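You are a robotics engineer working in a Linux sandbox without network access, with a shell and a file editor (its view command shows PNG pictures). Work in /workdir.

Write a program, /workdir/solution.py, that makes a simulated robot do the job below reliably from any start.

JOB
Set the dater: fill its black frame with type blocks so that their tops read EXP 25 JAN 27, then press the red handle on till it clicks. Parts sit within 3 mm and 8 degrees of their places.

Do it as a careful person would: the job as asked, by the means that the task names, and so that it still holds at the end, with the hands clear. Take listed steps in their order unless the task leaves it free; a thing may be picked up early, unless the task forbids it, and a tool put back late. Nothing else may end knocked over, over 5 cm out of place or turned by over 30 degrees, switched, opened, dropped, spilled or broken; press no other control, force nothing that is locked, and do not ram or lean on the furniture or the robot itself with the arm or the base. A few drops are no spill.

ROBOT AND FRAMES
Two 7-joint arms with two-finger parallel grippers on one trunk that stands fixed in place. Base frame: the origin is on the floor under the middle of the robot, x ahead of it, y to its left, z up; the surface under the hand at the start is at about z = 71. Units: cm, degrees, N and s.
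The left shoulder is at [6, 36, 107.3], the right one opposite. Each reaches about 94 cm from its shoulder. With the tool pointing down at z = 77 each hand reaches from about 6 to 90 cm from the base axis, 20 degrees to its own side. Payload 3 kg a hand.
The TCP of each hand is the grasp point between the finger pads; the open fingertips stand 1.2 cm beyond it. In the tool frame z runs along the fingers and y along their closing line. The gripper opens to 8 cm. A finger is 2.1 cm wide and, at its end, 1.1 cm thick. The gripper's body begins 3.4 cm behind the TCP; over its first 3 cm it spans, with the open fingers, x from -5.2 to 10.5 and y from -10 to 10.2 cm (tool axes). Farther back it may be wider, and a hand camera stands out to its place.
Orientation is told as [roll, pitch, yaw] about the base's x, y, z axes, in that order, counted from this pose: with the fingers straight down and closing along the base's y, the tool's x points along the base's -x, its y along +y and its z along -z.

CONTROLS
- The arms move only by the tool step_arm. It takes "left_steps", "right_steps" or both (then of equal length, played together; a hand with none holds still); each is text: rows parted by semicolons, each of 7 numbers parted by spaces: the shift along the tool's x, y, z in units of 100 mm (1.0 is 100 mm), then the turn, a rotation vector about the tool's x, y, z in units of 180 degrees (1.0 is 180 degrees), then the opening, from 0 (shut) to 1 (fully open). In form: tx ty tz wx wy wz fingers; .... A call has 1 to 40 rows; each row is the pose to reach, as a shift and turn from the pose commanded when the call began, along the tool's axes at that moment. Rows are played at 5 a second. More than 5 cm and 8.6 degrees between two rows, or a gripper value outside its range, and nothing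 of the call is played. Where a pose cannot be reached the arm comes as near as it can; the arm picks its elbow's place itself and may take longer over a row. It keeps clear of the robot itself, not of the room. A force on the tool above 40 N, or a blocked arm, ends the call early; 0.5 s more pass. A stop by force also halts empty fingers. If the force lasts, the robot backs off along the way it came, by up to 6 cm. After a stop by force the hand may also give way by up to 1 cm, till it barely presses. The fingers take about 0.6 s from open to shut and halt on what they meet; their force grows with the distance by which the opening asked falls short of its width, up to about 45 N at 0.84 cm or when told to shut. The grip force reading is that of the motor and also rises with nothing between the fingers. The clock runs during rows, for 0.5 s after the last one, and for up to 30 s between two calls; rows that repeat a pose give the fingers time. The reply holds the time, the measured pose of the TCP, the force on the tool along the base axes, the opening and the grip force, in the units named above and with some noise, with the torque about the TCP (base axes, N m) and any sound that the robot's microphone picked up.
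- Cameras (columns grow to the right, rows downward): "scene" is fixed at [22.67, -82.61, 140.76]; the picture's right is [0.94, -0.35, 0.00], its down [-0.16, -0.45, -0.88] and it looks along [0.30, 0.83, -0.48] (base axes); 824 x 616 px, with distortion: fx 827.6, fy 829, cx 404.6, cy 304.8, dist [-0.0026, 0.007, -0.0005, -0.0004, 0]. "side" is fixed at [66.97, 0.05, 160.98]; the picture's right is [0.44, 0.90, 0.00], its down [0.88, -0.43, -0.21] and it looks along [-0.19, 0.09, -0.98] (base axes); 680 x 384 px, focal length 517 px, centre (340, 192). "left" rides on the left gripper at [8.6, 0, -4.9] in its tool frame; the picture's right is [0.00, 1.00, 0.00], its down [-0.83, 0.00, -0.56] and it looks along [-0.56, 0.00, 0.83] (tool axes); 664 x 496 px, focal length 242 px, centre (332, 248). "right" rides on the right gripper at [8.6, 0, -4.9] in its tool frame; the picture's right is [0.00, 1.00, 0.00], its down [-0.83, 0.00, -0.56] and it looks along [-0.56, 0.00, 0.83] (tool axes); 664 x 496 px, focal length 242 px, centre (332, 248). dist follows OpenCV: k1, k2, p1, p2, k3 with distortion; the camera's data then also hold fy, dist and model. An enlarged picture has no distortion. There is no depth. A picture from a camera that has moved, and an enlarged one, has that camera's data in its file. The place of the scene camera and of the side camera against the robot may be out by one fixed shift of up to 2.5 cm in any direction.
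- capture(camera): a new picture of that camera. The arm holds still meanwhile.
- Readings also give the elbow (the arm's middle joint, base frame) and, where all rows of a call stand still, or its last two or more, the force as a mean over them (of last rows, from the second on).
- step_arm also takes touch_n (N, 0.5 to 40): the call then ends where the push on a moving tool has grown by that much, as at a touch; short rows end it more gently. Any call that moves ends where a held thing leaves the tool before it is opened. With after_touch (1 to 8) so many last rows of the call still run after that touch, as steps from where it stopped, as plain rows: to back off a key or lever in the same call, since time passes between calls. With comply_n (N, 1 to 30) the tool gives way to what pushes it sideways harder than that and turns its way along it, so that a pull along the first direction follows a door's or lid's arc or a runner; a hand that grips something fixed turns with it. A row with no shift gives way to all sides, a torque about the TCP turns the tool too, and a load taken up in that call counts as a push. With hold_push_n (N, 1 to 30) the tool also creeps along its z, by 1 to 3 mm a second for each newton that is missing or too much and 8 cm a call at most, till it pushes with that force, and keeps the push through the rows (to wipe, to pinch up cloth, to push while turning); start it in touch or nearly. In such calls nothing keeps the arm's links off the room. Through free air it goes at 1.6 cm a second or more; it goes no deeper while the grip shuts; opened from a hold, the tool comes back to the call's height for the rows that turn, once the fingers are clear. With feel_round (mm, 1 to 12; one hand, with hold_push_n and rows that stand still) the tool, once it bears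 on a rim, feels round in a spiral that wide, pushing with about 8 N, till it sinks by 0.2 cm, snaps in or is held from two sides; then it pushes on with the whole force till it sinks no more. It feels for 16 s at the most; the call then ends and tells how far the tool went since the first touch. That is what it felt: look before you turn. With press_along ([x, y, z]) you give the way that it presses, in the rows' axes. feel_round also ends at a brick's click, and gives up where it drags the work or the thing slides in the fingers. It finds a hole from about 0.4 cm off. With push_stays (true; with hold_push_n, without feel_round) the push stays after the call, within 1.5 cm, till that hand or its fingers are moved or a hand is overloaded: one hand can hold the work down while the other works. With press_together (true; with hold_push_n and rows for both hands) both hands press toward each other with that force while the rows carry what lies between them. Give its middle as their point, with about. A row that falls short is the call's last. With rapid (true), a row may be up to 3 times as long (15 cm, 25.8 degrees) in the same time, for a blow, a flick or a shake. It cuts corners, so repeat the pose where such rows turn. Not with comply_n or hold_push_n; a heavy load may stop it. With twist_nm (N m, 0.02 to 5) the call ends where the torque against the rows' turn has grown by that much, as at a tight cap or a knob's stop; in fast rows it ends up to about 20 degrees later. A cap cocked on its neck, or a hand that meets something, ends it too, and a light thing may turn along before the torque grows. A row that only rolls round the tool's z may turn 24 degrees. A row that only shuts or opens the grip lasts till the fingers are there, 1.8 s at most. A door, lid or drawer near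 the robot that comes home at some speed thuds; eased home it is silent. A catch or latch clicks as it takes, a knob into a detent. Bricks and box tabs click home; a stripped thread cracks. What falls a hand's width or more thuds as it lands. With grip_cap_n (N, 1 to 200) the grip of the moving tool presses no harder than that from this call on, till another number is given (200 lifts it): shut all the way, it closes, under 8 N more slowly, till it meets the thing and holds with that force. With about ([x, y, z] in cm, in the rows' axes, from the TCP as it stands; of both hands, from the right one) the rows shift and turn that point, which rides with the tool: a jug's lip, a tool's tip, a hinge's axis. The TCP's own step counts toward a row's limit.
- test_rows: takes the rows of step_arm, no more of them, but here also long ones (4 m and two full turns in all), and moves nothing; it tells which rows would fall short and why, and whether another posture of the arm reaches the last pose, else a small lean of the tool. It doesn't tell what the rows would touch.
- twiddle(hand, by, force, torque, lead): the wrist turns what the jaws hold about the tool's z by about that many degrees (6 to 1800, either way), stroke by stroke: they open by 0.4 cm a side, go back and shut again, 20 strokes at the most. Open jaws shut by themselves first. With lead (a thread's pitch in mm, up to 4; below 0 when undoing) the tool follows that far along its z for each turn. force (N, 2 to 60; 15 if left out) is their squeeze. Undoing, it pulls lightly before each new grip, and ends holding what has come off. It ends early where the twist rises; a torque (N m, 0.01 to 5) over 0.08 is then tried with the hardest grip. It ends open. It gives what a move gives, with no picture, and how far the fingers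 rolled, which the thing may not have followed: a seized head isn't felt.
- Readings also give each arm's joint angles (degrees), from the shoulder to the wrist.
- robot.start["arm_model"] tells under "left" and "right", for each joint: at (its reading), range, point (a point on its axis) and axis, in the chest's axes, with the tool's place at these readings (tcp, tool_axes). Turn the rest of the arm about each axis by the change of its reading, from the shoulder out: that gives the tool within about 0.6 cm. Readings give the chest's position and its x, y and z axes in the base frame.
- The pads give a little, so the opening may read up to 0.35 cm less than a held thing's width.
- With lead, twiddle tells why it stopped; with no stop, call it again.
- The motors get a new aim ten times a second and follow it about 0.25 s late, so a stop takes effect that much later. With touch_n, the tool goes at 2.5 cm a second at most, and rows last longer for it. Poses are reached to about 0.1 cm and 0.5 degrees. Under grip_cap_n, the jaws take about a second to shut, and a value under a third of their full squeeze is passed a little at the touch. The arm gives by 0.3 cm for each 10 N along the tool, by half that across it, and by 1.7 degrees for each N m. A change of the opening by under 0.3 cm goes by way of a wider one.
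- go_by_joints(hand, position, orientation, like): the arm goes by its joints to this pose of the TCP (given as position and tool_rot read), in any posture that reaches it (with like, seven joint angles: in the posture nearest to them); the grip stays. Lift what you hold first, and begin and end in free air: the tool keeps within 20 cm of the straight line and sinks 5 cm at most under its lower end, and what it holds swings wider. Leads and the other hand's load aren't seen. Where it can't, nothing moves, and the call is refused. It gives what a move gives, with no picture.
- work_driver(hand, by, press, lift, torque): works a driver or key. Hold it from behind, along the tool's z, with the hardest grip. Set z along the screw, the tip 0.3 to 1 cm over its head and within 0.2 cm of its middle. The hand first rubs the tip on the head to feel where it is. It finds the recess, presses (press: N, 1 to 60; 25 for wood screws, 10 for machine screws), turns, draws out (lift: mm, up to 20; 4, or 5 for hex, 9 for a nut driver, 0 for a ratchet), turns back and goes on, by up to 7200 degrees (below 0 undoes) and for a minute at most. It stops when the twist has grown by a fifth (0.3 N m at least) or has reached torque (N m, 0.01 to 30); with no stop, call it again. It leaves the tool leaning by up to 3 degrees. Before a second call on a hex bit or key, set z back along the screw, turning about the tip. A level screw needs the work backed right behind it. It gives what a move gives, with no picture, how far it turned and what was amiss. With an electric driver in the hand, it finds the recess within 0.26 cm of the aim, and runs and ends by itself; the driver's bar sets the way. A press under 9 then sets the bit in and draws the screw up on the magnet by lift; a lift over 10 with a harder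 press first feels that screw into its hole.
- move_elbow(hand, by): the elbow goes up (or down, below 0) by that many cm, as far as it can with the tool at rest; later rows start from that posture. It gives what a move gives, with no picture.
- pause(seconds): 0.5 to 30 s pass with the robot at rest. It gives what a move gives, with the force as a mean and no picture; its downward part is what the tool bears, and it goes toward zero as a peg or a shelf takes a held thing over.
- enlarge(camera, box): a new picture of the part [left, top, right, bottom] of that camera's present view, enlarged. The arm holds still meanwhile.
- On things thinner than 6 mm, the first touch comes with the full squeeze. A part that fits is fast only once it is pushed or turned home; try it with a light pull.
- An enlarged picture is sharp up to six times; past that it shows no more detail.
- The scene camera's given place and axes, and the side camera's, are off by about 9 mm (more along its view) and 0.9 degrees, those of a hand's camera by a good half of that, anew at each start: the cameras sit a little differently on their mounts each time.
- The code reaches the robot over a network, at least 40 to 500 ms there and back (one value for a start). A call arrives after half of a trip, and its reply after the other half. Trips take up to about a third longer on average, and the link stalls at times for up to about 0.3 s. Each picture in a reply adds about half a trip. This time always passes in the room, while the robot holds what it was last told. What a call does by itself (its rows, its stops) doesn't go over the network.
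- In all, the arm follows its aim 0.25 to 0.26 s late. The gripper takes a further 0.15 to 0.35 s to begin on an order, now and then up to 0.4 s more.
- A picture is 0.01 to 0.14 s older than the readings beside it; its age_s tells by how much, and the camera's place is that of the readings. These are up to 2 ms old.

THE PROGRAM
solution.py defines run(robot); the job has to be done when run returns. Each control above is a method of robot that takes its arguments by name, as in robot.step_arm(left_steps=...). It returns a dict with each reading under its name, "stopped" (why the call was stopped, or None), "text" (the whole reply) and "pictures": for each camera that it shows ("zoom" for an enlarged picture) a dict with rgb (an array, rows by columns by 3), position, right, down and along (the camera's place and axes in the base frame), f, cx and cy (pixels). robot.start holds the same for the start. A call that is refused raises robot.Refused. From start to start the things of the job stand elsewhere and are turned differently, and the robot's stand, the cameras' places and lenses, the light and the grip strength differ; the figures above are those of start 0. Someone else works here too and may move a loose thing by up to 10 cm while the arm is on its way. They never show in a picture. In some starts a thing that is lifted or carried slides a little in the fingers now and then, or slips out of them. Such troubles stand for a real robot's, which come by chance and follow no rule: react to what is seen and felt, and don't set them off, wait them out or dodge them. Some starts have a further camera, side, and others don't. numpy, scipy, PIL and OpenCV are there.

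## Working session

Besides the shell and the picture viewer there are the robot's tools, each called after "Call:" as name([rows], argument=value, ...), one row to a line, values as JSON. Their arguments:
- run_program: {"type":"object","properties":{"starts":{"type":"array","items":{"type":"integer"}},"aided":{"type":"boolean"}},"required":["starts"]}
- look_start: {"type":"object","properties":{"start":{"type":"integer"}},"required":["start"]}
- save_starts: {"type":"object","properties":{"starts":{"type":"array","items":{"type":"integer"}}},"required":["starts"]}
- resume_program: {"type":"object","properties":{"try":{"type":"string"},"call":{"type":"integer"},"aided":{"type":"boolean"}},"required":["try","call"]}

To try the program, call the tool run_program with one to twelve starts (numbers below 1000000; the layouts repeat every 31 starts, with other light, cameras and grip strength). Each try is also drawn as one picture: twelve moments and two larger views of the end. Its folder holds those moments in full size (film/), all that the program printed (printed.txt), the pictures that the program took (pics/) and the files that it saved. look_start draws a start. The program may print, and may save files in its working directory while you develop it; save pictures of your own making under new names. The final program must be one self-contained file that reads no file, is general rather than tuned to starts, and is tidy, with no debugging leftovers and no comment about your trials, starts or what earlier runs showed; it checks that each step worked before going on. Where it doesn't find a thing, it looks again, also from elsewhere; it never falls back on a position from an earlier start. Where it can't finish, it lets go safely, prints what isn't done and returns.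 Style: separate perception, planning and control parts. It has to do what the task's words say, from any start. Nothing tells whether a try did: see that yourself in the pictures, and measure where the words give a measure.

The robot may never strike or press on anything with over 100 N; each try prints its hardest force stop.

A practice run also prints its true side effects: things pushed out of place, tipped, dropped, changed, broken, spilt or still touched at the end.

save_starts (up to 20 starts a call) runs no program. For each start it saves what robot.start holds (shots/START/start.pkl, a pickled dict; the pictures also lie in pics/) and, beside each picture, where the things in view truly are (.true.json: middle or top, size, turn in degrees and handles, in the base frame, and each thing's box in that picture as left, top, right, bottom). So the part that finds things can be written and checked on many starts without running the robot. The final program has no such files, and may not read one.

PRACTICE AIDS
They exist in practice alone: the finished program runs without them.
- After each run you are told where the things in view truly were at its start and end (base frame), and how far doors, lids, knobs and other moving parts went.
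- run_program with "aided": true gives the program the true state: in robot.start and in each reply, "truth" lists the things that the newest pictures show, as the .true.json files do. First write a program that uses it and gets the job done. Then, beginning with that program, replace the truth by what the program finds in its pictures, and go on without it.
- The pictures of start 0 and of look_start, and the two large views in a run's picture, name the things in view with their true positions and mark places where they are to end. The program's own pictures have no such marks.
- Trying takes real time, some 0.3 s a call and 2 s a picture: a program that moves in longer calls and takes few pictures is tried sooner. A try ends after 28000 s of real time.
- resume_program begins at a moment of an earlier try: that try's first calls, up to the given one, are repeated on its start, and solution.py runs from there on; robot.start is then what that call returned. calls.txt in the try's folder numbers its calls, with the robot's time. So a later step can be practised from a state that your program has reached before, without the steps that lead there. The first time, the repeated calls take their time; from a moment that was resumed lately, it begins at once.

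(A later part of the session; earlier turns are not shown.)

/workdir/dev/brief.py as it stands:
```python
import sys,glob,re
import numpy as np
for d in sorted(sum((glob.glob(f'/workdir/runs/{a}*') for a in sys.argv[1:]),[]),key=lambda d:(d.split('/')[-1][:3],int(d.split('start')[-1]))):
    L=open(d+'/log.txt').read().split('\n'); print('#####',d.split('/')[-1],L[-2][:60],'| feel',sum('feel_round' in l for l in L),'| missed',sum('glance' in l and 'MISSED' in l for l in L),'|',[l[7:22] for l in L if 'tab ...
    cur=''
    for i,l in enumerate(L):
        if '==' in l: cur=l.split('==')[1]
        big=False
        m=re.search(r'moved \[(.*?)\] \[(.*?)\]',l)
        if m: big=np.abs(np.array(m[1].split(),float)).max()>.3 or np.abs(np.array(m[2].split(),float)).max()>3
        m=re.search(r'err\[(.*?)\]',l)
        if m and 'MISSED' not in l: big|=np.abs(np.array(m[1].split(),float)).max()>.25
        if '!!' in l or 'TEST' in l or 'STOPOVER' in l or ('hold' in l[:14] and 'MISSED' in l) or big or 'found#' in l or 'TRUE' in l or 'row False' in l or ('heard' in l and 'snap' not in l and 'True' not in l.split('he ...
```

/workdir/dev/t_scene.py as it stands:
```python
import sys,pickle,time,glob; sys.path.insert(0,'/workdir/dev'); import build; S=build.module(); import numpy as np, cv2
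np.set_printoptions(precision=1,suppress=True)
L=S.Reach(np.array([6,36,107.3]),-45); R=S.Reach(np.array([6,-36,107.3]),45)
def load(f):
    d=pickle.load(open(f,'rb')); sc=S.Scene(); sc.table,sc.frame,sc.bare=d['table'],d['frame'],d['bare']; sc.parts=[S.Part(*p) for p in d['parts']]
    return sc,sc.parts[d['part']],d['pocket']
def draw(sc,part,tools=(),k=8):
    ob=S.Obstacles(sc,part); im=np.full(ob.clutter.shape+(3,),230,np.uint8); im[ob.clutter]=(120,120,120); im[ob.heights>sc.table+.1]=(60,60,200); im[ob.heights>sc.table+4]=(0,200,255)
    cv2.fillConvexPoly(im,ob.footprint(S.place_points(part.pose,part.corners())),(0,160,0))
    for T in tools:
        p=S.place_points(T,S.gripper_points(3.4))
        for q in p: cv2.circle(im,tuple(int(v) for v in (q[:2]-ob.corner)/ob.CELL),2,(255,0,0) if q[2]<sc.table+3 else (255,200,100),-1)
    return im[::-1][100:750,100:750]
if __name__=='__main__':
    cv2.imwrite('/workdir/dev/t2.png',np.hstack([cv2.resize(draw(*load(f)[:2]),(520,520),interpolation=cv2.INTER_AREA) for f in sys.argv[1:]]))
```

```bash
cd /workdir; python3 dev/brief.py 032 | cut -c1-150 | grep -v '^#####.*missed' | grep '!!\|MISSED' | head -30; grep -A12 '== 7' runs/032_start102/log.txt | cut -c1-160 | head -22; ls runs/032_start102; export OMP_NUM_THREADS=1; python3 dev/t_scene.py runs/032_start102/scene1.pkl runs/032_start102/scene2.pkl
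```

```text
 2 1       57.0 !! Dropped the part slipped out of the fingers in play
 2 1       57.0 !! search 2 near [67.   -8.06 80.43]
 JAN 3    254.0 !! Setback the fingers did not close squarely on the part in grip
 JAN 3    280.3 !! search JAN near [ 51.17 -10.75  73.92]
 5 2      103.7 !! search 5 near None
 7 5      205.0 !! Dropped the part slipped out of the fingers in play
 7 5      205.0 !! search 7 near [57.94  4.58 80.39]
 7 5      255.5 !! Unfinished there is no way to get hold of the 7 block in plan
 7 5      373.3 !! Unfinished there is no way to get hold of the 7 block in plan
 7 5      409.6 !! Unfinished there is no way to get hold of the 7 block in plan
 7 5      387.1   hold#246 MISSED [68.98 -0.23 77.90 | -134.9 t0.1]  err[-0.12 -0.13  0.4 ] yaw0.1 tilt 1
 7 5      401.3   hold#255 MISSED [68.85 -0.38 74.96 | -135.3 t0.8]  err[-0.13 -0.09  0.36] yaw-0.3 tilt 1
 EXP 0    451.4   hold#287 MISSED [80.40 15.47 80.64 | 120.1 t0.4]  err[ 0.   -0.12 -0.16] yaw0.1 tilt 2
 176.8 == 7 5
 181.5   glance#132 7 seen [58.03 -14.25 73.93 | -149.4 t0.0] res 48 err[-0.07  0.05 -0.07] yaw-0.4 tilt 0
 181.5   plan final cost 1.4 fitter open 3.4 tool [57.77 -14.40 73.73 | 30.6 l0.0] grasp [ 0.3 -0.  -0.2] goal [58.32 10.39 74.52 | -135.0 t0.0]
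 190.2   glance#137 7 seen [58.04 -14.26 73.93 | -149.6 t0.0] res 43 err[-0.06  0.04 -0.07] yaw-0.6 tilt 0
 199.1   grip 7 gap 2.09 at [57.75 -14.44 73.81 | 30.3 l0.1]
 205.0    #145 {} [57.94, 4.58, 80.39] [-0.1, -0.3, 0.9] 0.0 ['stopped in row 14 (left hand): the held thing left the tool; the commanded pose is now the measur
 205.0 !! Dropped the part slipped out of the fingers in play
 205.0 !! search 7 near [57.94  4.58 80.39]
 228.1    found#161 ['[69.04 -5.27 69.86 | -150.3 t129.9]']
 231.8   glance#164 7 MISSED [69.04 -5.27 69.86 | -150.3 t129.9] res 0 err[-0.38  0.69 -0.87] yaw24.8 tilt 90
 235.4   glance#167 7 MISSED [69.04 -5.27 69.86 | -150.3 t129.9] res 0 err[-0.38  0.69 -0.87] yaw24.8 tilt 90
 242.9   glance#172 7 seen [69.04 -5.27 69.86 | -150.3 t129.9] res 0 err[-0.38  0.69 -0.87] yaw24.8 tilt 90
 255.5 !! Unfinished there is no way to get hold of the 7 block in plan
--
 340.2 == 7 5
 349.7   glance#248 7 MISSED [69.04 -5.27 69.86 | -150.3 t129.9] res 0 err[-0.38  0.69 -0.87] yaw24.8 tilt 90
 353.4   glance#251 7 MISSED [69.04 -5.27 69.86 | -150.3 t129.9] res 0 err[-0.38  0.69 -0.87] yaw24.8 tilt 90
 360.9   glance#256 7 seen [69.04 -5.27 69.86 | -150.3 t129.9] res 0 err[-0.38  0.69 -0.87] yaw24.8 tilt 90
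 373.3 !! Unfinished there is no way to get hold of the 7 block in plan
 373.3 == EXP 0
 373.3 == JAN 3
 378.0 row False [[0.08, -0.04, 0.06], [0.07, -0.05, 0.09], [0.12, -0.0, 0.09], [0.05, 0.03, 0.05], [0.04, -0.07, 0.1]]
calls.txt
film
film.png
log.txt
pics
printed.txt
scene1.pkl
scene2.pkl
scene3.pkl
solution.py
```

```bash
cd /workdir && grep 'capture\|enlarge' runs/032_start102/calls.txt | awk '$1>145 && $1<175{printf "%s ",$1}'; python3 dev/pics.py 032_start102 $(grep 'capture\|enlarge' runs/032_start102/calls.txt | awk '$1>145 && $1<175{printf "%s ",$1}' | cut -d' ' -f1-8)
```

```text
149 152 155 158 161 164 167 172 
```

```bash
cd /workdir && ls && ls src dev && wc -l src/* && ls runs 2>/dev/null | tail -5
```

```text
dev
pics
runs
shots
solution.py
src
start0
dev:
G.pkl
ba.pkl
brief.py
build.py
col0.py
col1.py
collect.py
ed.py
exp_base.py
hooks.py
layouts.py
lint.py
m_scene.png
m_side.png
mkglyph.py
mont.py
pics.py
poly.py
reach.py
rect.py
rectified.pkl
sheet.py
sol.py
src_J
summ.py
t1.png
t2.png
t_avg.py
t_ba.py
t_dbg.py
t_dim.py
t_dim2.py
t_flat.py
t_follow.py
t_fr.py
t_handle.py
t_head.py
t_held.py
t_hold.py
t_labels.py
t_lean.py
t_lie.py
t_miss.py
t_plan.py
t_q.py
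t_res.py
t_scene.py
t_shapes.py
t_single.py
t_size.py
t_topple.py
t_type.py
t_up.py
t_why.py
tile.py
x_drop.py
x_handle.py
x_lean.py
x_support.py

src:
a_geo.py
b_things.py
c_labels.py
d_shapes.py
e_scene.py
f_plan.py
g_control.py
glyphs.txt
h_lookout.py
i_job.py
  127 src/a_geo.py
   94 src/b_things.py
  310 src/c_labels.py
  268 src/d_shapes.py
  159 src/e_scene.py
  499 src/f_plan.py
  198 src/g_control.py
   43 src/glyphs.txt
  210 src/h_lookout.py
  238 src/i_job.py
 2146 total
032_start126
032_start96
032_start97
032_start98
032_start99
```

```bash
cd /workdir && cat src/e_scene*
```

```text
# ---- What is known of the scene ------------------------------------------------------

WORK_MIDDLE, WORK_REACH, FLOOR_CELL = (65.0, 0.0), 45.0, 0.25
CLOSE_LOOK = 25.0  # pixels to the cm
HEADROOM = 1.0


def calibrate(mount, sightings):
    """Finds how the camera sits from blocks seen in several poses; returns those blocks."""
    groups = []
    for sighting in sorted(sightings, key=lambda each: -each.resolution):
        pose = label_pose(sighting)
        for part, members in groups:
            if part.name == sighting.text and distance(part.pose, pose) < 2.5:
                members.append(sighting)
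                break
        else:
            groups.append((Part(sighting.text, pose, sighting.resolution), [sighting]))
    groups = [(part, members) for part, members in groups
              if any(angle_between(each.view.told, members[0].view.told) > 15 for each in members)]

    def residuals(values):
        mount.error = small_pose(values[:6])
        misses = [values[:6] / 0.6]
        for (part, members), six in zip(groups, values[6:].reshape(-1, 6)):
            pose = part.pose @ small_pose(six)
            misses.extend(each.residuals(pose) for each in members)
        return np.concatenate(misses)

    values = np.zeros(6 + 6 * len(groups))
    for loss, scale in (("soft_l1", 10.0), ("cauchy", 2.5)):
        fit = least_squares(residuals, values, loss=loss, f_scale=scale, x_scale="jac", max_nfev=40)
        values = fit.x
    mount.error = small_pose(values[:6])
    mount.doubt = np.sqrt(np.diag(np.linalg.pinv(fit.jac.T @ fit.jac))[:3].sum())
    for (part, _), six in zip(groups, values[6:].reshape(-1, 6)):
        part.pose = part.pose @ small_pose(six)
    return [part for part, _ in groups]


class Scene:
    """The table, the frame and the parts that are not in a hand, as they were last seen."""

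    def __init__(self):
        self.table = TABLE_GUESS
        self.frame = None
        self.parts = []
        self.bare = np.zeros(self.floor_grid().shape[:2], bool)

    def floor_grid(self):
        return plane_grid(WORK_MIDDLE, WORK_REACH, FLOOR_CELL, self.table)

    def named(self, name):
        return [part for part in self.parts if part.name == name]

    def forget(self, part):
        self.parts = [other for other in self.parts if other is not part]

    def note_frame(self, pose):
        """Takes in the frame's pose; the first one also tells the table's height."""
        if self.frame is None:
            self.table, self.frame = pose[2, 3] - FRAME_TOP, pose
        self.frame = same_way_round(pose, self.frame)

    def block_pose(self, sighting):
        """The pose of a sighted block, made surer by the heights at which blocks rest."""
        pose = label_pose(sighting)
        pixel = sighting.view.project(pose[:3, 3])
        flat = laid_flat(Part(sighting.text, pose), pose, self.table)
        if is_near(flat, pose, 0.2, 2.5):
            pose, height = flat, flat[2, 3]
        elif tilt_of(pose) < 30 and sighting.resolution < CLOSE_LOOK:
            height = self.table + np.clip(pose[2, 3] - self.table, BLOCK_HEIGHT, BLOCK_HEIGHT + 0.6)
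        else:
            return pose
        return make_pose(pose[:3, :3], sighting.view.on_plane(pixel, height))

    def note_blocks(self, sightings):
        """Takes in the sightings of one picture and returns the blocks they belong to."""
        seen = []
        for sighting in sightings:
            pose = self.block_pose(sighting)
            alike = [block for block in self.named(sighting.text)
                     if block not in seen and distance(block.pose, pose) < 2.5]
            block = min(alike, key=lambda each: distance(each.pose, pose), default=None)
            if block is None:
                block = Part(sighting.text, pose)
                self.parts.append(block)
            if sighting.resolution > min(0.7 * block.resolution, CLOSE_LOOK):
                block.pose, block.resolution = pose, sighting.resolution
            seen.append(block)
        return seen

    def note_hidden(self, views, text):
        """Takes in a block that is not yet known and shows its type rather than its label."""
        for pose in hidden_blocks(views, text, self.table):
            if all(distance(part.pose @ FLIP, pose @ FLIP) > 1 for part in self.parts):
                self.parts.append(Part(text, pose))
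                return

    def note_handle(self, view, middle, reach):
        """Takes in the handle if the picture shows it that near to a place; tells whether."""
        pose = find_handle(view, middle, reach, self.table, self.seat(None))
        if pose is not None:
            if not self.named(HANDLE):
                self.parts.append(Part(HANDLE, pose))
            handle, = self.named(HANDLE)
            handle.pose = same_way_round(pose, handle.pose)
        return pose is not None

    def note_bare_table(self, views):
        grid = self.floor_grid()
        seeds = np.zeros_like(self.bare)
        for pose in [part.pose for part in self.parts] + [self.frame]:
            seeds |= np.linalg.norm(grid[..., :2] - pose[:2, 3], axis=-1) < 6
        self.bare = np.zeros_like(seeds)
        for view in views:
            self.bare |= bare_table(view, grid, seeds)

    def note_clutter(self, place):
        self.bare &= np.linalg.norm((self.floor_grid() - place)[..., :2], axis=-1) > 3

    def seat(self, pocket):
        """The pose that the block of this pocket is to end in; with no pocket, the handle."""
        if pocket is None:
            return self.frame @ make_pose(position=(0, 0, SEATED_HANDLE))
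        return self.frame @ make_pose(position=(POCKETS[pocket][1], 0, SEATED_BLOCK))

    def seated(self, pocket):
        """The right part for this seat, if it sits in it."""
        seat = self.seat(pocket)
        for part in self.named(name_for(pocket)):
            pose = same_way_round(part.pose, seat) if pocket is None else part.pose
            if is_near(pose, seat, 0.28, 6):
                return part
        return None

    def loose(self, pocket):
        """The nearest part that belongs in this seat and is not in a seat yet."""
        placed = [self.seated(each) for each in range(len(POCKETS))]
        return min((part for part in self.named(name_for(pocket)) if part not in placed),
                   key=lambda part: distance(part.pose, self.seat(pocket)), default=None)

    def floor(self, held=None):
        """The height that a hand, and what it holds, travels above."""
        tops = [place_points(part.pose, part.corners())[:, 2].max() for part in self.parts]
        if held is None or held.name != HANDLE:
            tops.append(self.table + HANDLE_SIZE[2] + KNOB_HEIGHT)
        return max(tops + [self.table + FRAME_TOP + SEATED_BLOCK]) + HEADROOM

    def search_places(self, first):
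        """Places among the things of the job, in the order in which to search them."""
        things = np.array([pose[:3, 3] for pose in [self.frame] + [p.pose for p in self.parts]])
        first = np.r_[(things.mean(axis=0) if first is None else first)[:2], self.table + 2]
        places = plane_grid(first, 52, 13, self.table + 2).reshape(-1, 3)
        places = [place for place in places if np.allclose(place, first)
                  or np.linalg.norm(things - place, axis=1).min() < 15]
        return sorted(places, key=lambda place: np.linalg.norm(place - first))
```

```bash
cd /workdir && cat src/a_geo.py src/b_things.py src/d_shapes.py
```

```text
"""Set the dater: fill its frame with EXP 25 JAN 27, then press the handle on.

Units are cm, degrees and N. A pose is a 4 x 4 matrix in the base frame.
"""
from collections import defaultdict
from contextlib import suppress
from dataclasses import dataclass
from functools import lru_cache
from itertools import combinations, product

import cv2
import numpy as np
from scipy import ndimage
from scipy.optimize import least_squares
from scipy.spatial.transform import Rotation

# ======================================================================================
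# Geometry
# ======================================================================================

UP = np.array([0.0, 0.0, 1.0])
TOOL_DOWN = np.diag([-1.0, 1.0, -1.0])


def turn(vector):
    """The rotation matrix of a rotation vector."""
    return Rotation.from_rotvec(vector, degrees=True).as_matrix()


def turn_vector(rot):
    return Rotation.from_matrix(rot).as_rotvec(degrees=True)


def make_pose(rot=np.eye(3), position=(0, 0, 0)):
    pose = np.eye(4)
    pose[:3, :3], pose[:3, 3] = rot, position
    return pose


def level_pose(position, yaw):
    return make_pose(turn(UP * yaw), position)


def small_pose(six):
    """The pose of a shift and a rotation vector."""
    return make_pose(turn(six[3:]), six[:3])


def shifted(pose, shift):
    return make_pose(pose[:3, :3], pose[:3, 3] + shift)


def place_points(pose, points):
    return np.asarray(points, float) @ pose[:3, :3].T + pose[:3, 3]


def place_in_each(poses, points):
    return points @ poses[:, :3, :3].transpose(0, 2, 1) + poses[:, None, :3, 3]


def lattice(*axes):
    return np.array(list(product(*axes)), float)


def unit(vector):
    return vector / np.maximum(np.linalg.norm(vector, axis=-1, keepdims=True), 1e-9)


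def wrap(angle):
    return (angle + 180.0) % 360.0 - 180.0


def heading(vector):
    return np.degrees(np.arctan2(vector[..., 1], vector[..., 0]))


def direction(yaw):
    return turn(UP * yaw)[:, 0]


def tilt_of(pose):
    return np.degrees(np.arccos(np.clip(pose[..., 2, 2], -1, 1)))


def distance(a, b):
    return np.linalg.norm(a[:3, 3] - b[:3, 3])


def angle_between(a, b):
    return np.linalg.norm(turn_vector(a[:3, :3].T @ b[:3, :3]))


def is_near(a, b, shift, angle):
    return distance(a, b) < shift and angle_between(a, b) < angle


def between(a, b, share):
    step = np.linalg.inv(a) @ b
    return a @ make_pose(turn(share * turn_vector(step[:3, :3])), share * step[:3, 3])


def same_way_round(pose, like):
    """The pose, turned end for end if that makes it more like the other one."""
    return pose if pose[:3, 0] @ like[:3, 0] >= 0 else pose @ level_pose((0, 0, 0), 180)


def yaw_and_lean(rot):
    """Splits a rotation into a turn about the vertical and a lean after it."""
    lean = unit(np.cross(UP, rot[:, 2])) * tilt_of(rot)
    return heading((turn(-lean) @ rot)[:, 0]), lean


def tool_pose(position, yaw, lean=(0, 0, 0)):
    return make_pose(turn(lean) @ turn(UP * yaw) @ TOOL_DOWN, position)


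def crossing(start_a, through_a, start_b, through_b):
    """The point nearest to two lines, and how far apart they pass."""
    a, b = through_a - start_a, through_b - start_b
    s, t = np.linalg.lstsq(np.c_[a, -b], start_b - start_a, rcond=None)[0]
    a, b = start_a + s * a, start_b + t * b
    return (a + b) / 2, np.linalg.norm(a - b)


def box_corners(low, high):
    return lattice(*zip(low, high))


# ======================================================================================
# The parts. A pose is that of the middle of the top face: x along the text, z up.
# ======================================================================================

TABLE_GUESS = 71.0
BLOCK_DEPTH, BLOCK_HEIGHT, BLOCK_BODY = 2.2, 3.0, 2.2
BAR_Y, BAR_THICKNESS = -0.75, 0.186

FRAME_SIZE = (14.44, 3.41, 0.9)
FRAME_TOP = 2.47  # over the table
REST_SIZE = (17.3, 5.9, 1.6)
DIVIDERS = np.array([-3.6, -1.8, 0.0, 3.2, 5.0])
POCKETS = (("EXP", -5.2), ("2", -2.7), ("5", -0.9), ("JAN", 1.6), ("2", 4.1), ("7", 5.9))
SEATED_BLOCK = 1.12  # the top of a seated block over the frame's top

HANDLE_SIZE = (14.47, 3.33, 1.6)
KNOB_RADIUS, KNOB_HEIGHT = 1.45, 4.0
SEATED_HANDLE = 1.63  # the red top of the seated handle over the frame's top

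# The outlines of the type on the blocks' tops, in tenths of a millimetre.
#GLYPHS#


def block_width(text):
    return 2.8 if len(text) > 1 else 1.4


def bar_length(width):
    return 2.02 if width > 2 else 1.02


HANDLE = "handle"


def name_for(pocket):
    """The name of the part for a pocket; with no pocket, the handle."""
    return HANDLE if pocket is None else POCKETS[pocket][0]


@dataclass(eq=False)
class Part:
    """A type block, named by its text, or the handle, where it is believed to be."""

    name: str
    pose: np.ndarray
    resolution: float = 0.0  # of the picture that the pose comes from

    def solids(self):
        """The corners of the boxes that it is made of, in its own axes."""
        if self.name == HANDLE:
            radius = KNOB_RADIUS
            return [slab(HANDLE_SIZE),
                    box_corners((-radius, -radius, 0), (radius, radius, KNOB_HEIGHT))]
        width = block_width(self.name)
        return [slab((width, BLOCK_DEPTH, BLOCK_BODY)),
                slab((width - 0.4, BLOCK_DEPTH - 0.6, BLOCK_HEIGHT))]

    def corners(self):
        return np.vstack(self.solids())


STANDING = np.eye(3)
LYING = [turn(90 * direction(yaw)) for yaw in range(0, 360, 90)]
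TOPPLING = [turn(120 * direction(yaw)) for yaw in range(0, 360, 90)]  # falls on its side
UPTURNED = turn((180, 0, 0))


def nearest_way_up(pose):
    """The rotation that lays a part on the face that is lowest in this pose."""
    return max([STANDING, *LYING, UPTURNED], key=lambda rot: rot[2] @ pose[2, :3])


def quarter_turns(pose):
    """How many quarter turns it takes to stand a part up."""
    return round(tilt_of(pose) / 90)


def set_down(part, pose, way_up, table):
    """The pose, changed as little as will have the part touch the table that way up."""
    up = pose[:3, :3] @ way_up[2]
    rot = turn(unit(np.cross(up, UP)) * np.degrees(np.arccos(min(up[2], 1.0))))
    pose = make_pose(rot @ pose[:3, :3], pose[:3, 3])
    return shifted(pose, UP * (table - place_points(pose, part.corners())[:, 2].min()))


def laid_flat(part, pose, table):
    return set_down(part, pose, nearest_way_up(pose), table)


def slab(size):
    """The corners of a box that hangs from the middle of its top face."""
    return box_corners((-size[0] / 2, -size[1] / 2, -size[2]), (size[0] / 2, size[1] / 2, 0))


# ---- Frame and handle ----------------------------------------------------------------

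LEVEL_LEEWAY = (3, 3, 0.01, 0.05, 0.05, 20)
FREE_LEEWAY = (3, 3, 1, 4, 4, 20)
HELD_LEEWAY = (0.1, 0.1, 0.1, 1, 1, 8)
HANDLE_AGREES = 0.5


def plane_grid(middle, reach, step, height):
    """A level square of points; x grows along the columns, y along the rows."""
    ticks = np.arange(-reach, reach + step / 2, step)
    x, y = np.meshgrid(ticks + middle[0], ticks + middle[1])
    return np.stack([x, y, np.full_like(x, height)], axis=-1)


def find_oblong(view, inside, around, size, middle, reach, height):
    """The level oblong that best has the one look inside and the other around it."""
    step = 0.3
    grid = plane_grid(middle, reach + 9, step, height)
    pixels = view.project(grid)
    inside, around = (np.float32((np.clip(sample(look, pixels), 0, 1) - 0.5) * view.holds(pixels))
                      for look in (inside, around))
    patch = plane_grid((0, 0), 9, step, 0)
    best = (-1.0, None)
    for yaw in range(0, 180, 3):
        beyond = (np.abs(patch @ turn(UP * yaw))[..., :2] - np.array(size[:2]) / 2).max(axis=-1)
        core, ring = np.float32(beyond < 0), np.float32((beyond > 0.2) & (beyond < 1.1))
        scores = (cv2.matchTemplate(inside, core / core.sum(), cv2.TM_CCORR)
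                  + cv2.matchTemplate(around, ring / ring.sum(), cv2.TM_CCORR))
        if scores.max() > best[0]:
            row, column = np.add(np.unravel_index(scores.argmax(), scores.shape), len(patch) // 2)
            best = scores.max(), level_pose(grid[row, column], yaw)
    return best


def silhouette(view, pose, size):
    """Points along the outline of a box, in its own axes, and the edges' directions."""
    half = np.array(size) / 2
    eye = place_points(np.linalg.inv(pose), view.pose[:3, 3]) + UP * half[2]
    points, edges = [], []
    for axis, signs in product(range(3), product((1, -1), repeat=2)):
        across = [other for other in range(3) if other != axis]
        if np.count_nonzero(eye[across] * signs > half[across]) == 1:
            line = np.zeros((int(np.clip(size[axis] * 6, 6, 36)), 3))
            line[:, axis] = np.linspace(0.2 - half[axis], half[axis] - 0.2, len(line))
            line[:, across] = half[across] * signs
            points.extend(line - UP * half[2])
            edges.extend([np.eye(3)[axis]] * len(line))
    return np.array(points), np.array(edges)


class Outline:
    """Where a look drops off in a picture, within reach of the outline of a box."""

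    def __init__(self, view, look, pose, size, reach):
        points, edges = silhouette(view, pose, size)
        pixels = view.project(place_points(pose, points))
        along = unit(view.project(place_points(pose, points + 0.1 * edges)) - pixels)
        normals = along[:, ::-1] * [1, -1]
        normals *= np.sign(np.sum(normals * (pixels - pixels.mean(axis=0)), axis=1))[:, None]
        scale = view.f / distance(view.pose, pose)
        offsets = np.arange(-reach * scale - 3, reach * scale + 3, 0.25)
        profiles = sample(look, pixels[:, None] + normals[:, None] * offsets[:, None])
        drop = -ndimage.gaussian_filter1d(np.clip(profiles, 0, 1), 5, axis=1, order=1)
        targets = pixels + normals * offsets[drop.argmax(axis=1), None]
        found = (drop.max(axis=1) > 0.012) & view.holds(pixels, 3)
        self.view, self.scale, self.sought = view, scale, len(points)
        self.points, self.normals, self.targets = points[found], normals[found], targets[found]

    def misses(self, pose):
        seen = self.view.project(place_points(pose, self.points))
        return np.sum((seen - self.targets) * self.normals, axis=1) / self.scale

    def agreed(self, pose):
        return np.count_nonzero(np.abs(self.misses(pose)) < 0.04 + 1 / self.scale) / self.sought


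def fit_outline(looks, pose, size, leeway, reaches):
    """Moves a box till its outline lies where the look of each view drops off.

    leeway tells how far it may be off in each of its six freedoms. Returns the pose and
    the share of the outline that agrees.
    """
    start, six = pose, np.zeros(6)
    for reach in reaches:
        outlines = [Outline(view, look, pose, size, reach) for view, look in looks.items()]
        if sum(len(each.points) for each in outlines) < 20:
            return pose, 0.0

        def residuals(six):
            misses = np.concatenate([each.misses(start @ small_pose(six)) for each in outlines])
            misses /= 0.02 + 0.15 * reach
            return np.r_[np.sign(misses) * np.sqrt(np.log1p(misses ** 2)), six / leeway]

        six = least_squares(residuals, six).x
        pose = start @ small_pose(six)
    return pose, np.mean([each.agreed(pose) for each in outlines])


def spot_frame(view, middle, reach, table):
    """A score and a rough pose of the dark frame in its wooden rest."""
    brown = view.brownness()
    dark = 2.2 - 3.2 * view.rgb[..., 0] / np.percentile(view.rgb[..., 0], 70)
    return find_oblong(view, dark, 5 * brown, FRAME_SIZE, middle, reach, table + FRAME_TOP - 0.4)


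def measure_frame(view, middle, table):
    """The frame's pose from a picture taken right above it, or None."""
    brown = view.brownness()
    score, pose = find_oblong(view, 1 - 5 * brown, 5 * brown, FRAME_SIZE, middle, 4,
                              table + FRAME_TOP)
    if score < 0.25:
        return None
    leeway = (3, 3, 1, 0.01, 0.01, 10)
    pose, agreed = fit_outline({view: 1 - 3.5 * brown}, pose, FRAME_SIZE, leeway, (0.45, 0.3, 0.15))
    if agreed < 0.6:
        return None
    x = np.arange(-6.5, 6.5, 0.02)
    strip = np.stack(np.broadcast_arrays(x, np.linspace(-0.7, 0.7, 15)[:, None], 0), axis=-1)
    colour = np.log(sample(view.rgb, view.project(place_points(pose, strip))).mean(axis=0) + 10)
    ridges = np.abs(ndimage.gaussian_filter1d(colour[:, 2], 3, order=2))
    drawn = np.abs(x[:, None] - DIVIDERS).min(axis=1) < 0.3
    flipped = ridges[drawn[::-1] & ~drawn].mean() > ridges[drawn & ~drawn[::-1]].mean()
    return pose @ level_pose((0, 0, 0), 180) if flipped else pose


def red_looks(views):
    return {view: 4 * view.redness() for view in views}


def fit_red_box(view, guess, size, leeway):
    """A red box's pose, starting from a guess at it, and the share of its outline that agrees."""
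    looks, best = red_looks([view]), (guess, 0.0)
    for twist in (0, 12, -12, 25, -25):
        fit = fit_outline(looks, guess @ level_pose((0, 0, 0), twist), size, leeway,
                          (1.5, 0.8, 0.4, 0.15))
        best = max(best, fit, key=lambda each: each[1])
        if best[1] > 0.7:
            break
    return best


def knob_shown(view, handle):
    """The share of the knob's head that looks like wood, if the handle has this pose."""
    head = lattice((-0.8, 0, 0.8), (-0.8, 0, 0.8), KNOB_HEIGHT - np.array([0.4, 0.9, 1.4]))
    wood = np.float32((view.brownness() > 0.12) & (view.redness() < 0.1))
    return sample(wood, [view.project(place_points(handle, head))]).mean()


def find_handle(view, middle, reach, table, seat):
    """The pose of the handle, on the table, in its seat, toppled or leaning, or None."""
    length, width, height = HANDLE_SIZE
    toppled = [level_pose((0, 0, -width / 2), yaw) @ make_pose(LYING[0], (0, -height / 2, 0))
               for yaw in (0, 180)]
    red = 5 * view.redness() - 0.1
    best, most = None, 0.0
    for size, top, ways in ((HANDLE_SIZE, table + height, [np.eye(4)]),
                            (HANDLE_SIZE, seat[2, 3], [np.eye(4)]),
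                            ((length, height, width), table + width, toppled)):
        score, guess = find_oblong(view, red, 1 - red, HANDLE_SIZE, middle, reach, top - 0.3)
        for leeway, handicap in ((LEVEL_LEEWAY, 0.0), (FREE_LEEWAY, 0.18)) if score > 0.3 else ():
            box, agreed = fit_red_box(view, shifted(guess, 0.3 * UP), size, leeway)
            for way in ways:
                merit = agreed - handicap + 0.5 * knob_shown(view, box @ way)
                if agreed > HANDLE_AGREES and merit > most:
                    best, most = box @ way, merit
    return best


# ---- Blocks whose label is hidden, told by their red type ----------------------------

FLIP = make_pose(UPTURNED, -UP * BLOCK_HEIGHT)  # from a block's top to its type, and back
TYPE_AGREES = 0.72


def type_size(text):
    return block_width(text) - 0.5, BLOCK_DEPTH - 0.7, 0.3


def faces(poses, view):
    """Whether the z axis of a pose, or of each of a stack, points toward the camera."""
    return np.sum(unit(view.pose[:3, 3] - poses[..., :3, 3]) * poses[..., :3, 2], axis=-1) > 0.2


def red_spots(looks, area, table):
    """The places just over the table where two views show a red patch of about that area."""
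    rays, places = [], []
    for view, look in looks.items():
        _, _, stats, middles = cv2.connectedComponentsWithStats(np.uint8(look > 0.5))
        for pixels, spot in zip(stats[:, cv2.CC_STAT_AREA], view.on_plane(middles, table + 2)):
            scale = view.f / np.linalg.norm(spot - view.pose[:3, 3])
            if 0.35 < pixels / scale ** 2 / area < 2.2:
                rays.append((view.pose[:3, 3], spot))
    crossings = [crossing(*a, *b) for a, b in combinations(rays, 2)
                 if np.linalg.norm(a[0] - b[0]) > 6]
    for place, miss in sorted(crossings, key=lambda each: each[1]):
        if (miss < 0.3 and 0 < place[2] - table < 7
                and all(np.linalg.norm(place - other) > 0.4 for other in places)):
            places.append(place)
    return places


def likely_types(looks, place, size):
    """The few poses of a type with its middle here that best cover the red of the views."""
    poses = np.tile(np.eye(4), (4000, 1, 1))
    poses[:, :3, :3] = Rotation.random(len(poses), random_state=0).as_matrix()
    poses[:, :3, 3] = place + poses[:, :3, 2] * size[2] / 2
    spread = lattice((-1, 0, 1), (-1, -0.5, 0, 0.5, 1), [0])
    inner = spread * (np.array(size) / 2 - 0.1)
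    outer = spread[np.abs(spread).max(axis=1) == 1] * (np.array(size) / 2 + 0.15)
    scores = np.zeros(len(poses))
    for view, look in looks.items():
        face, front, rear = (
            sample(np.clip(look, 0, 1), view.project(place_in_each(poses, points)))
            for points in (inner, outer, outer - UP * size[2]))
        covered = face.mean(axis=1) - np.minimum(front, rear).mean(axis=1)
        scores += faces(poses, view) * np.clip(covered - 0.5, 0, None)
    return poses[np.argsort(-scores)[:5]]


def hidden_blocks(views, text, table):
    """The poses, or those poses end for end, of such blocks as show their type in two views."""
    looks, size, fits = red_looks(views), type_size(text), []
    for place in red_spots(looks, size[0] * size[1], table):
        for guess in likely_types(looks, place, size):
            showing = {view: look for view, look in looks.items() if faces(guess, view)
                       and sample(look, [[view.project(place)]]) > 0.5}
            if len(showing) > 1:
                pose, agreed = fit_outline(showing, guess, size, (1, 1, 1, 20, 20, 20),
                                           (0.25, 0.15, 0.1))
                fits += [(agreed + 0.05 * len(showing), pose @ FLIP)] * int(agreed > TYPE_AGREES)
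    return [pose for _, pose in sorted(fits, key=lambda fit: -fit[0])]


def shows_type(view, block):
    """Whether the view shows the block's type where it is believed to be."""
    guess = block.pose @ FLIP
    if not faces(guess, view):
        return False
    pose, agreed = fit_outline(red_looks([view]), guess, type_size(block.name),
                               (0.1, 0.1, 0.1, 2, 2, 2), (0.3, 0.1))
    return agreed > TYPE_AGREES and is_near(pose, guess, 0.35, 12)


# ---- The table -----------------------------------------------------------------------


def bare_table(view, grid, seeds):
    """Where on the grid the picture shows the plain surface that most seeds lie on."""
    pixels = view.project(grid)
    rgb = np.log(cv2.GaussianBlur(sample(view.rgb, pixels), (0, 0), 1.0) + 8)
    light = rgb.mean(axis=-1)
    tint = rgb - light[..., None]
    slope = np.hypot(*np.gradient(light, grid[0, 1, 0] - grid[0, 0, 0]))
    seen = view.holds(pixels, 3)
    smooth = seen & (slope < 0.11)
    grey = seeds & smooth & (np.linalg.norm(tint, axis=-1) < 0.2)
    if grey.sum() < 30:
        return np.zeros_like(seen)
    alike = seen & (np.linalg.norm(tint - np.median(tint[grey], axis=0), axis=-1) < 0.05)
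    patches, _ = ndimage.label(ndimage.binary_opening(smooth & alike, iterations=2))
    votes = np.bincount(patches[grey], minlength=2)
    table = patches == 1 + votes[1:].argmax()
    cells, nearest = ndimage.distance_transform_edt(~table, return_indices=True)
    shade = light - light[tuple(nearest)]
    return alike & (cells < 5) & (shade > -0.5) & (shade < 0.06)
```

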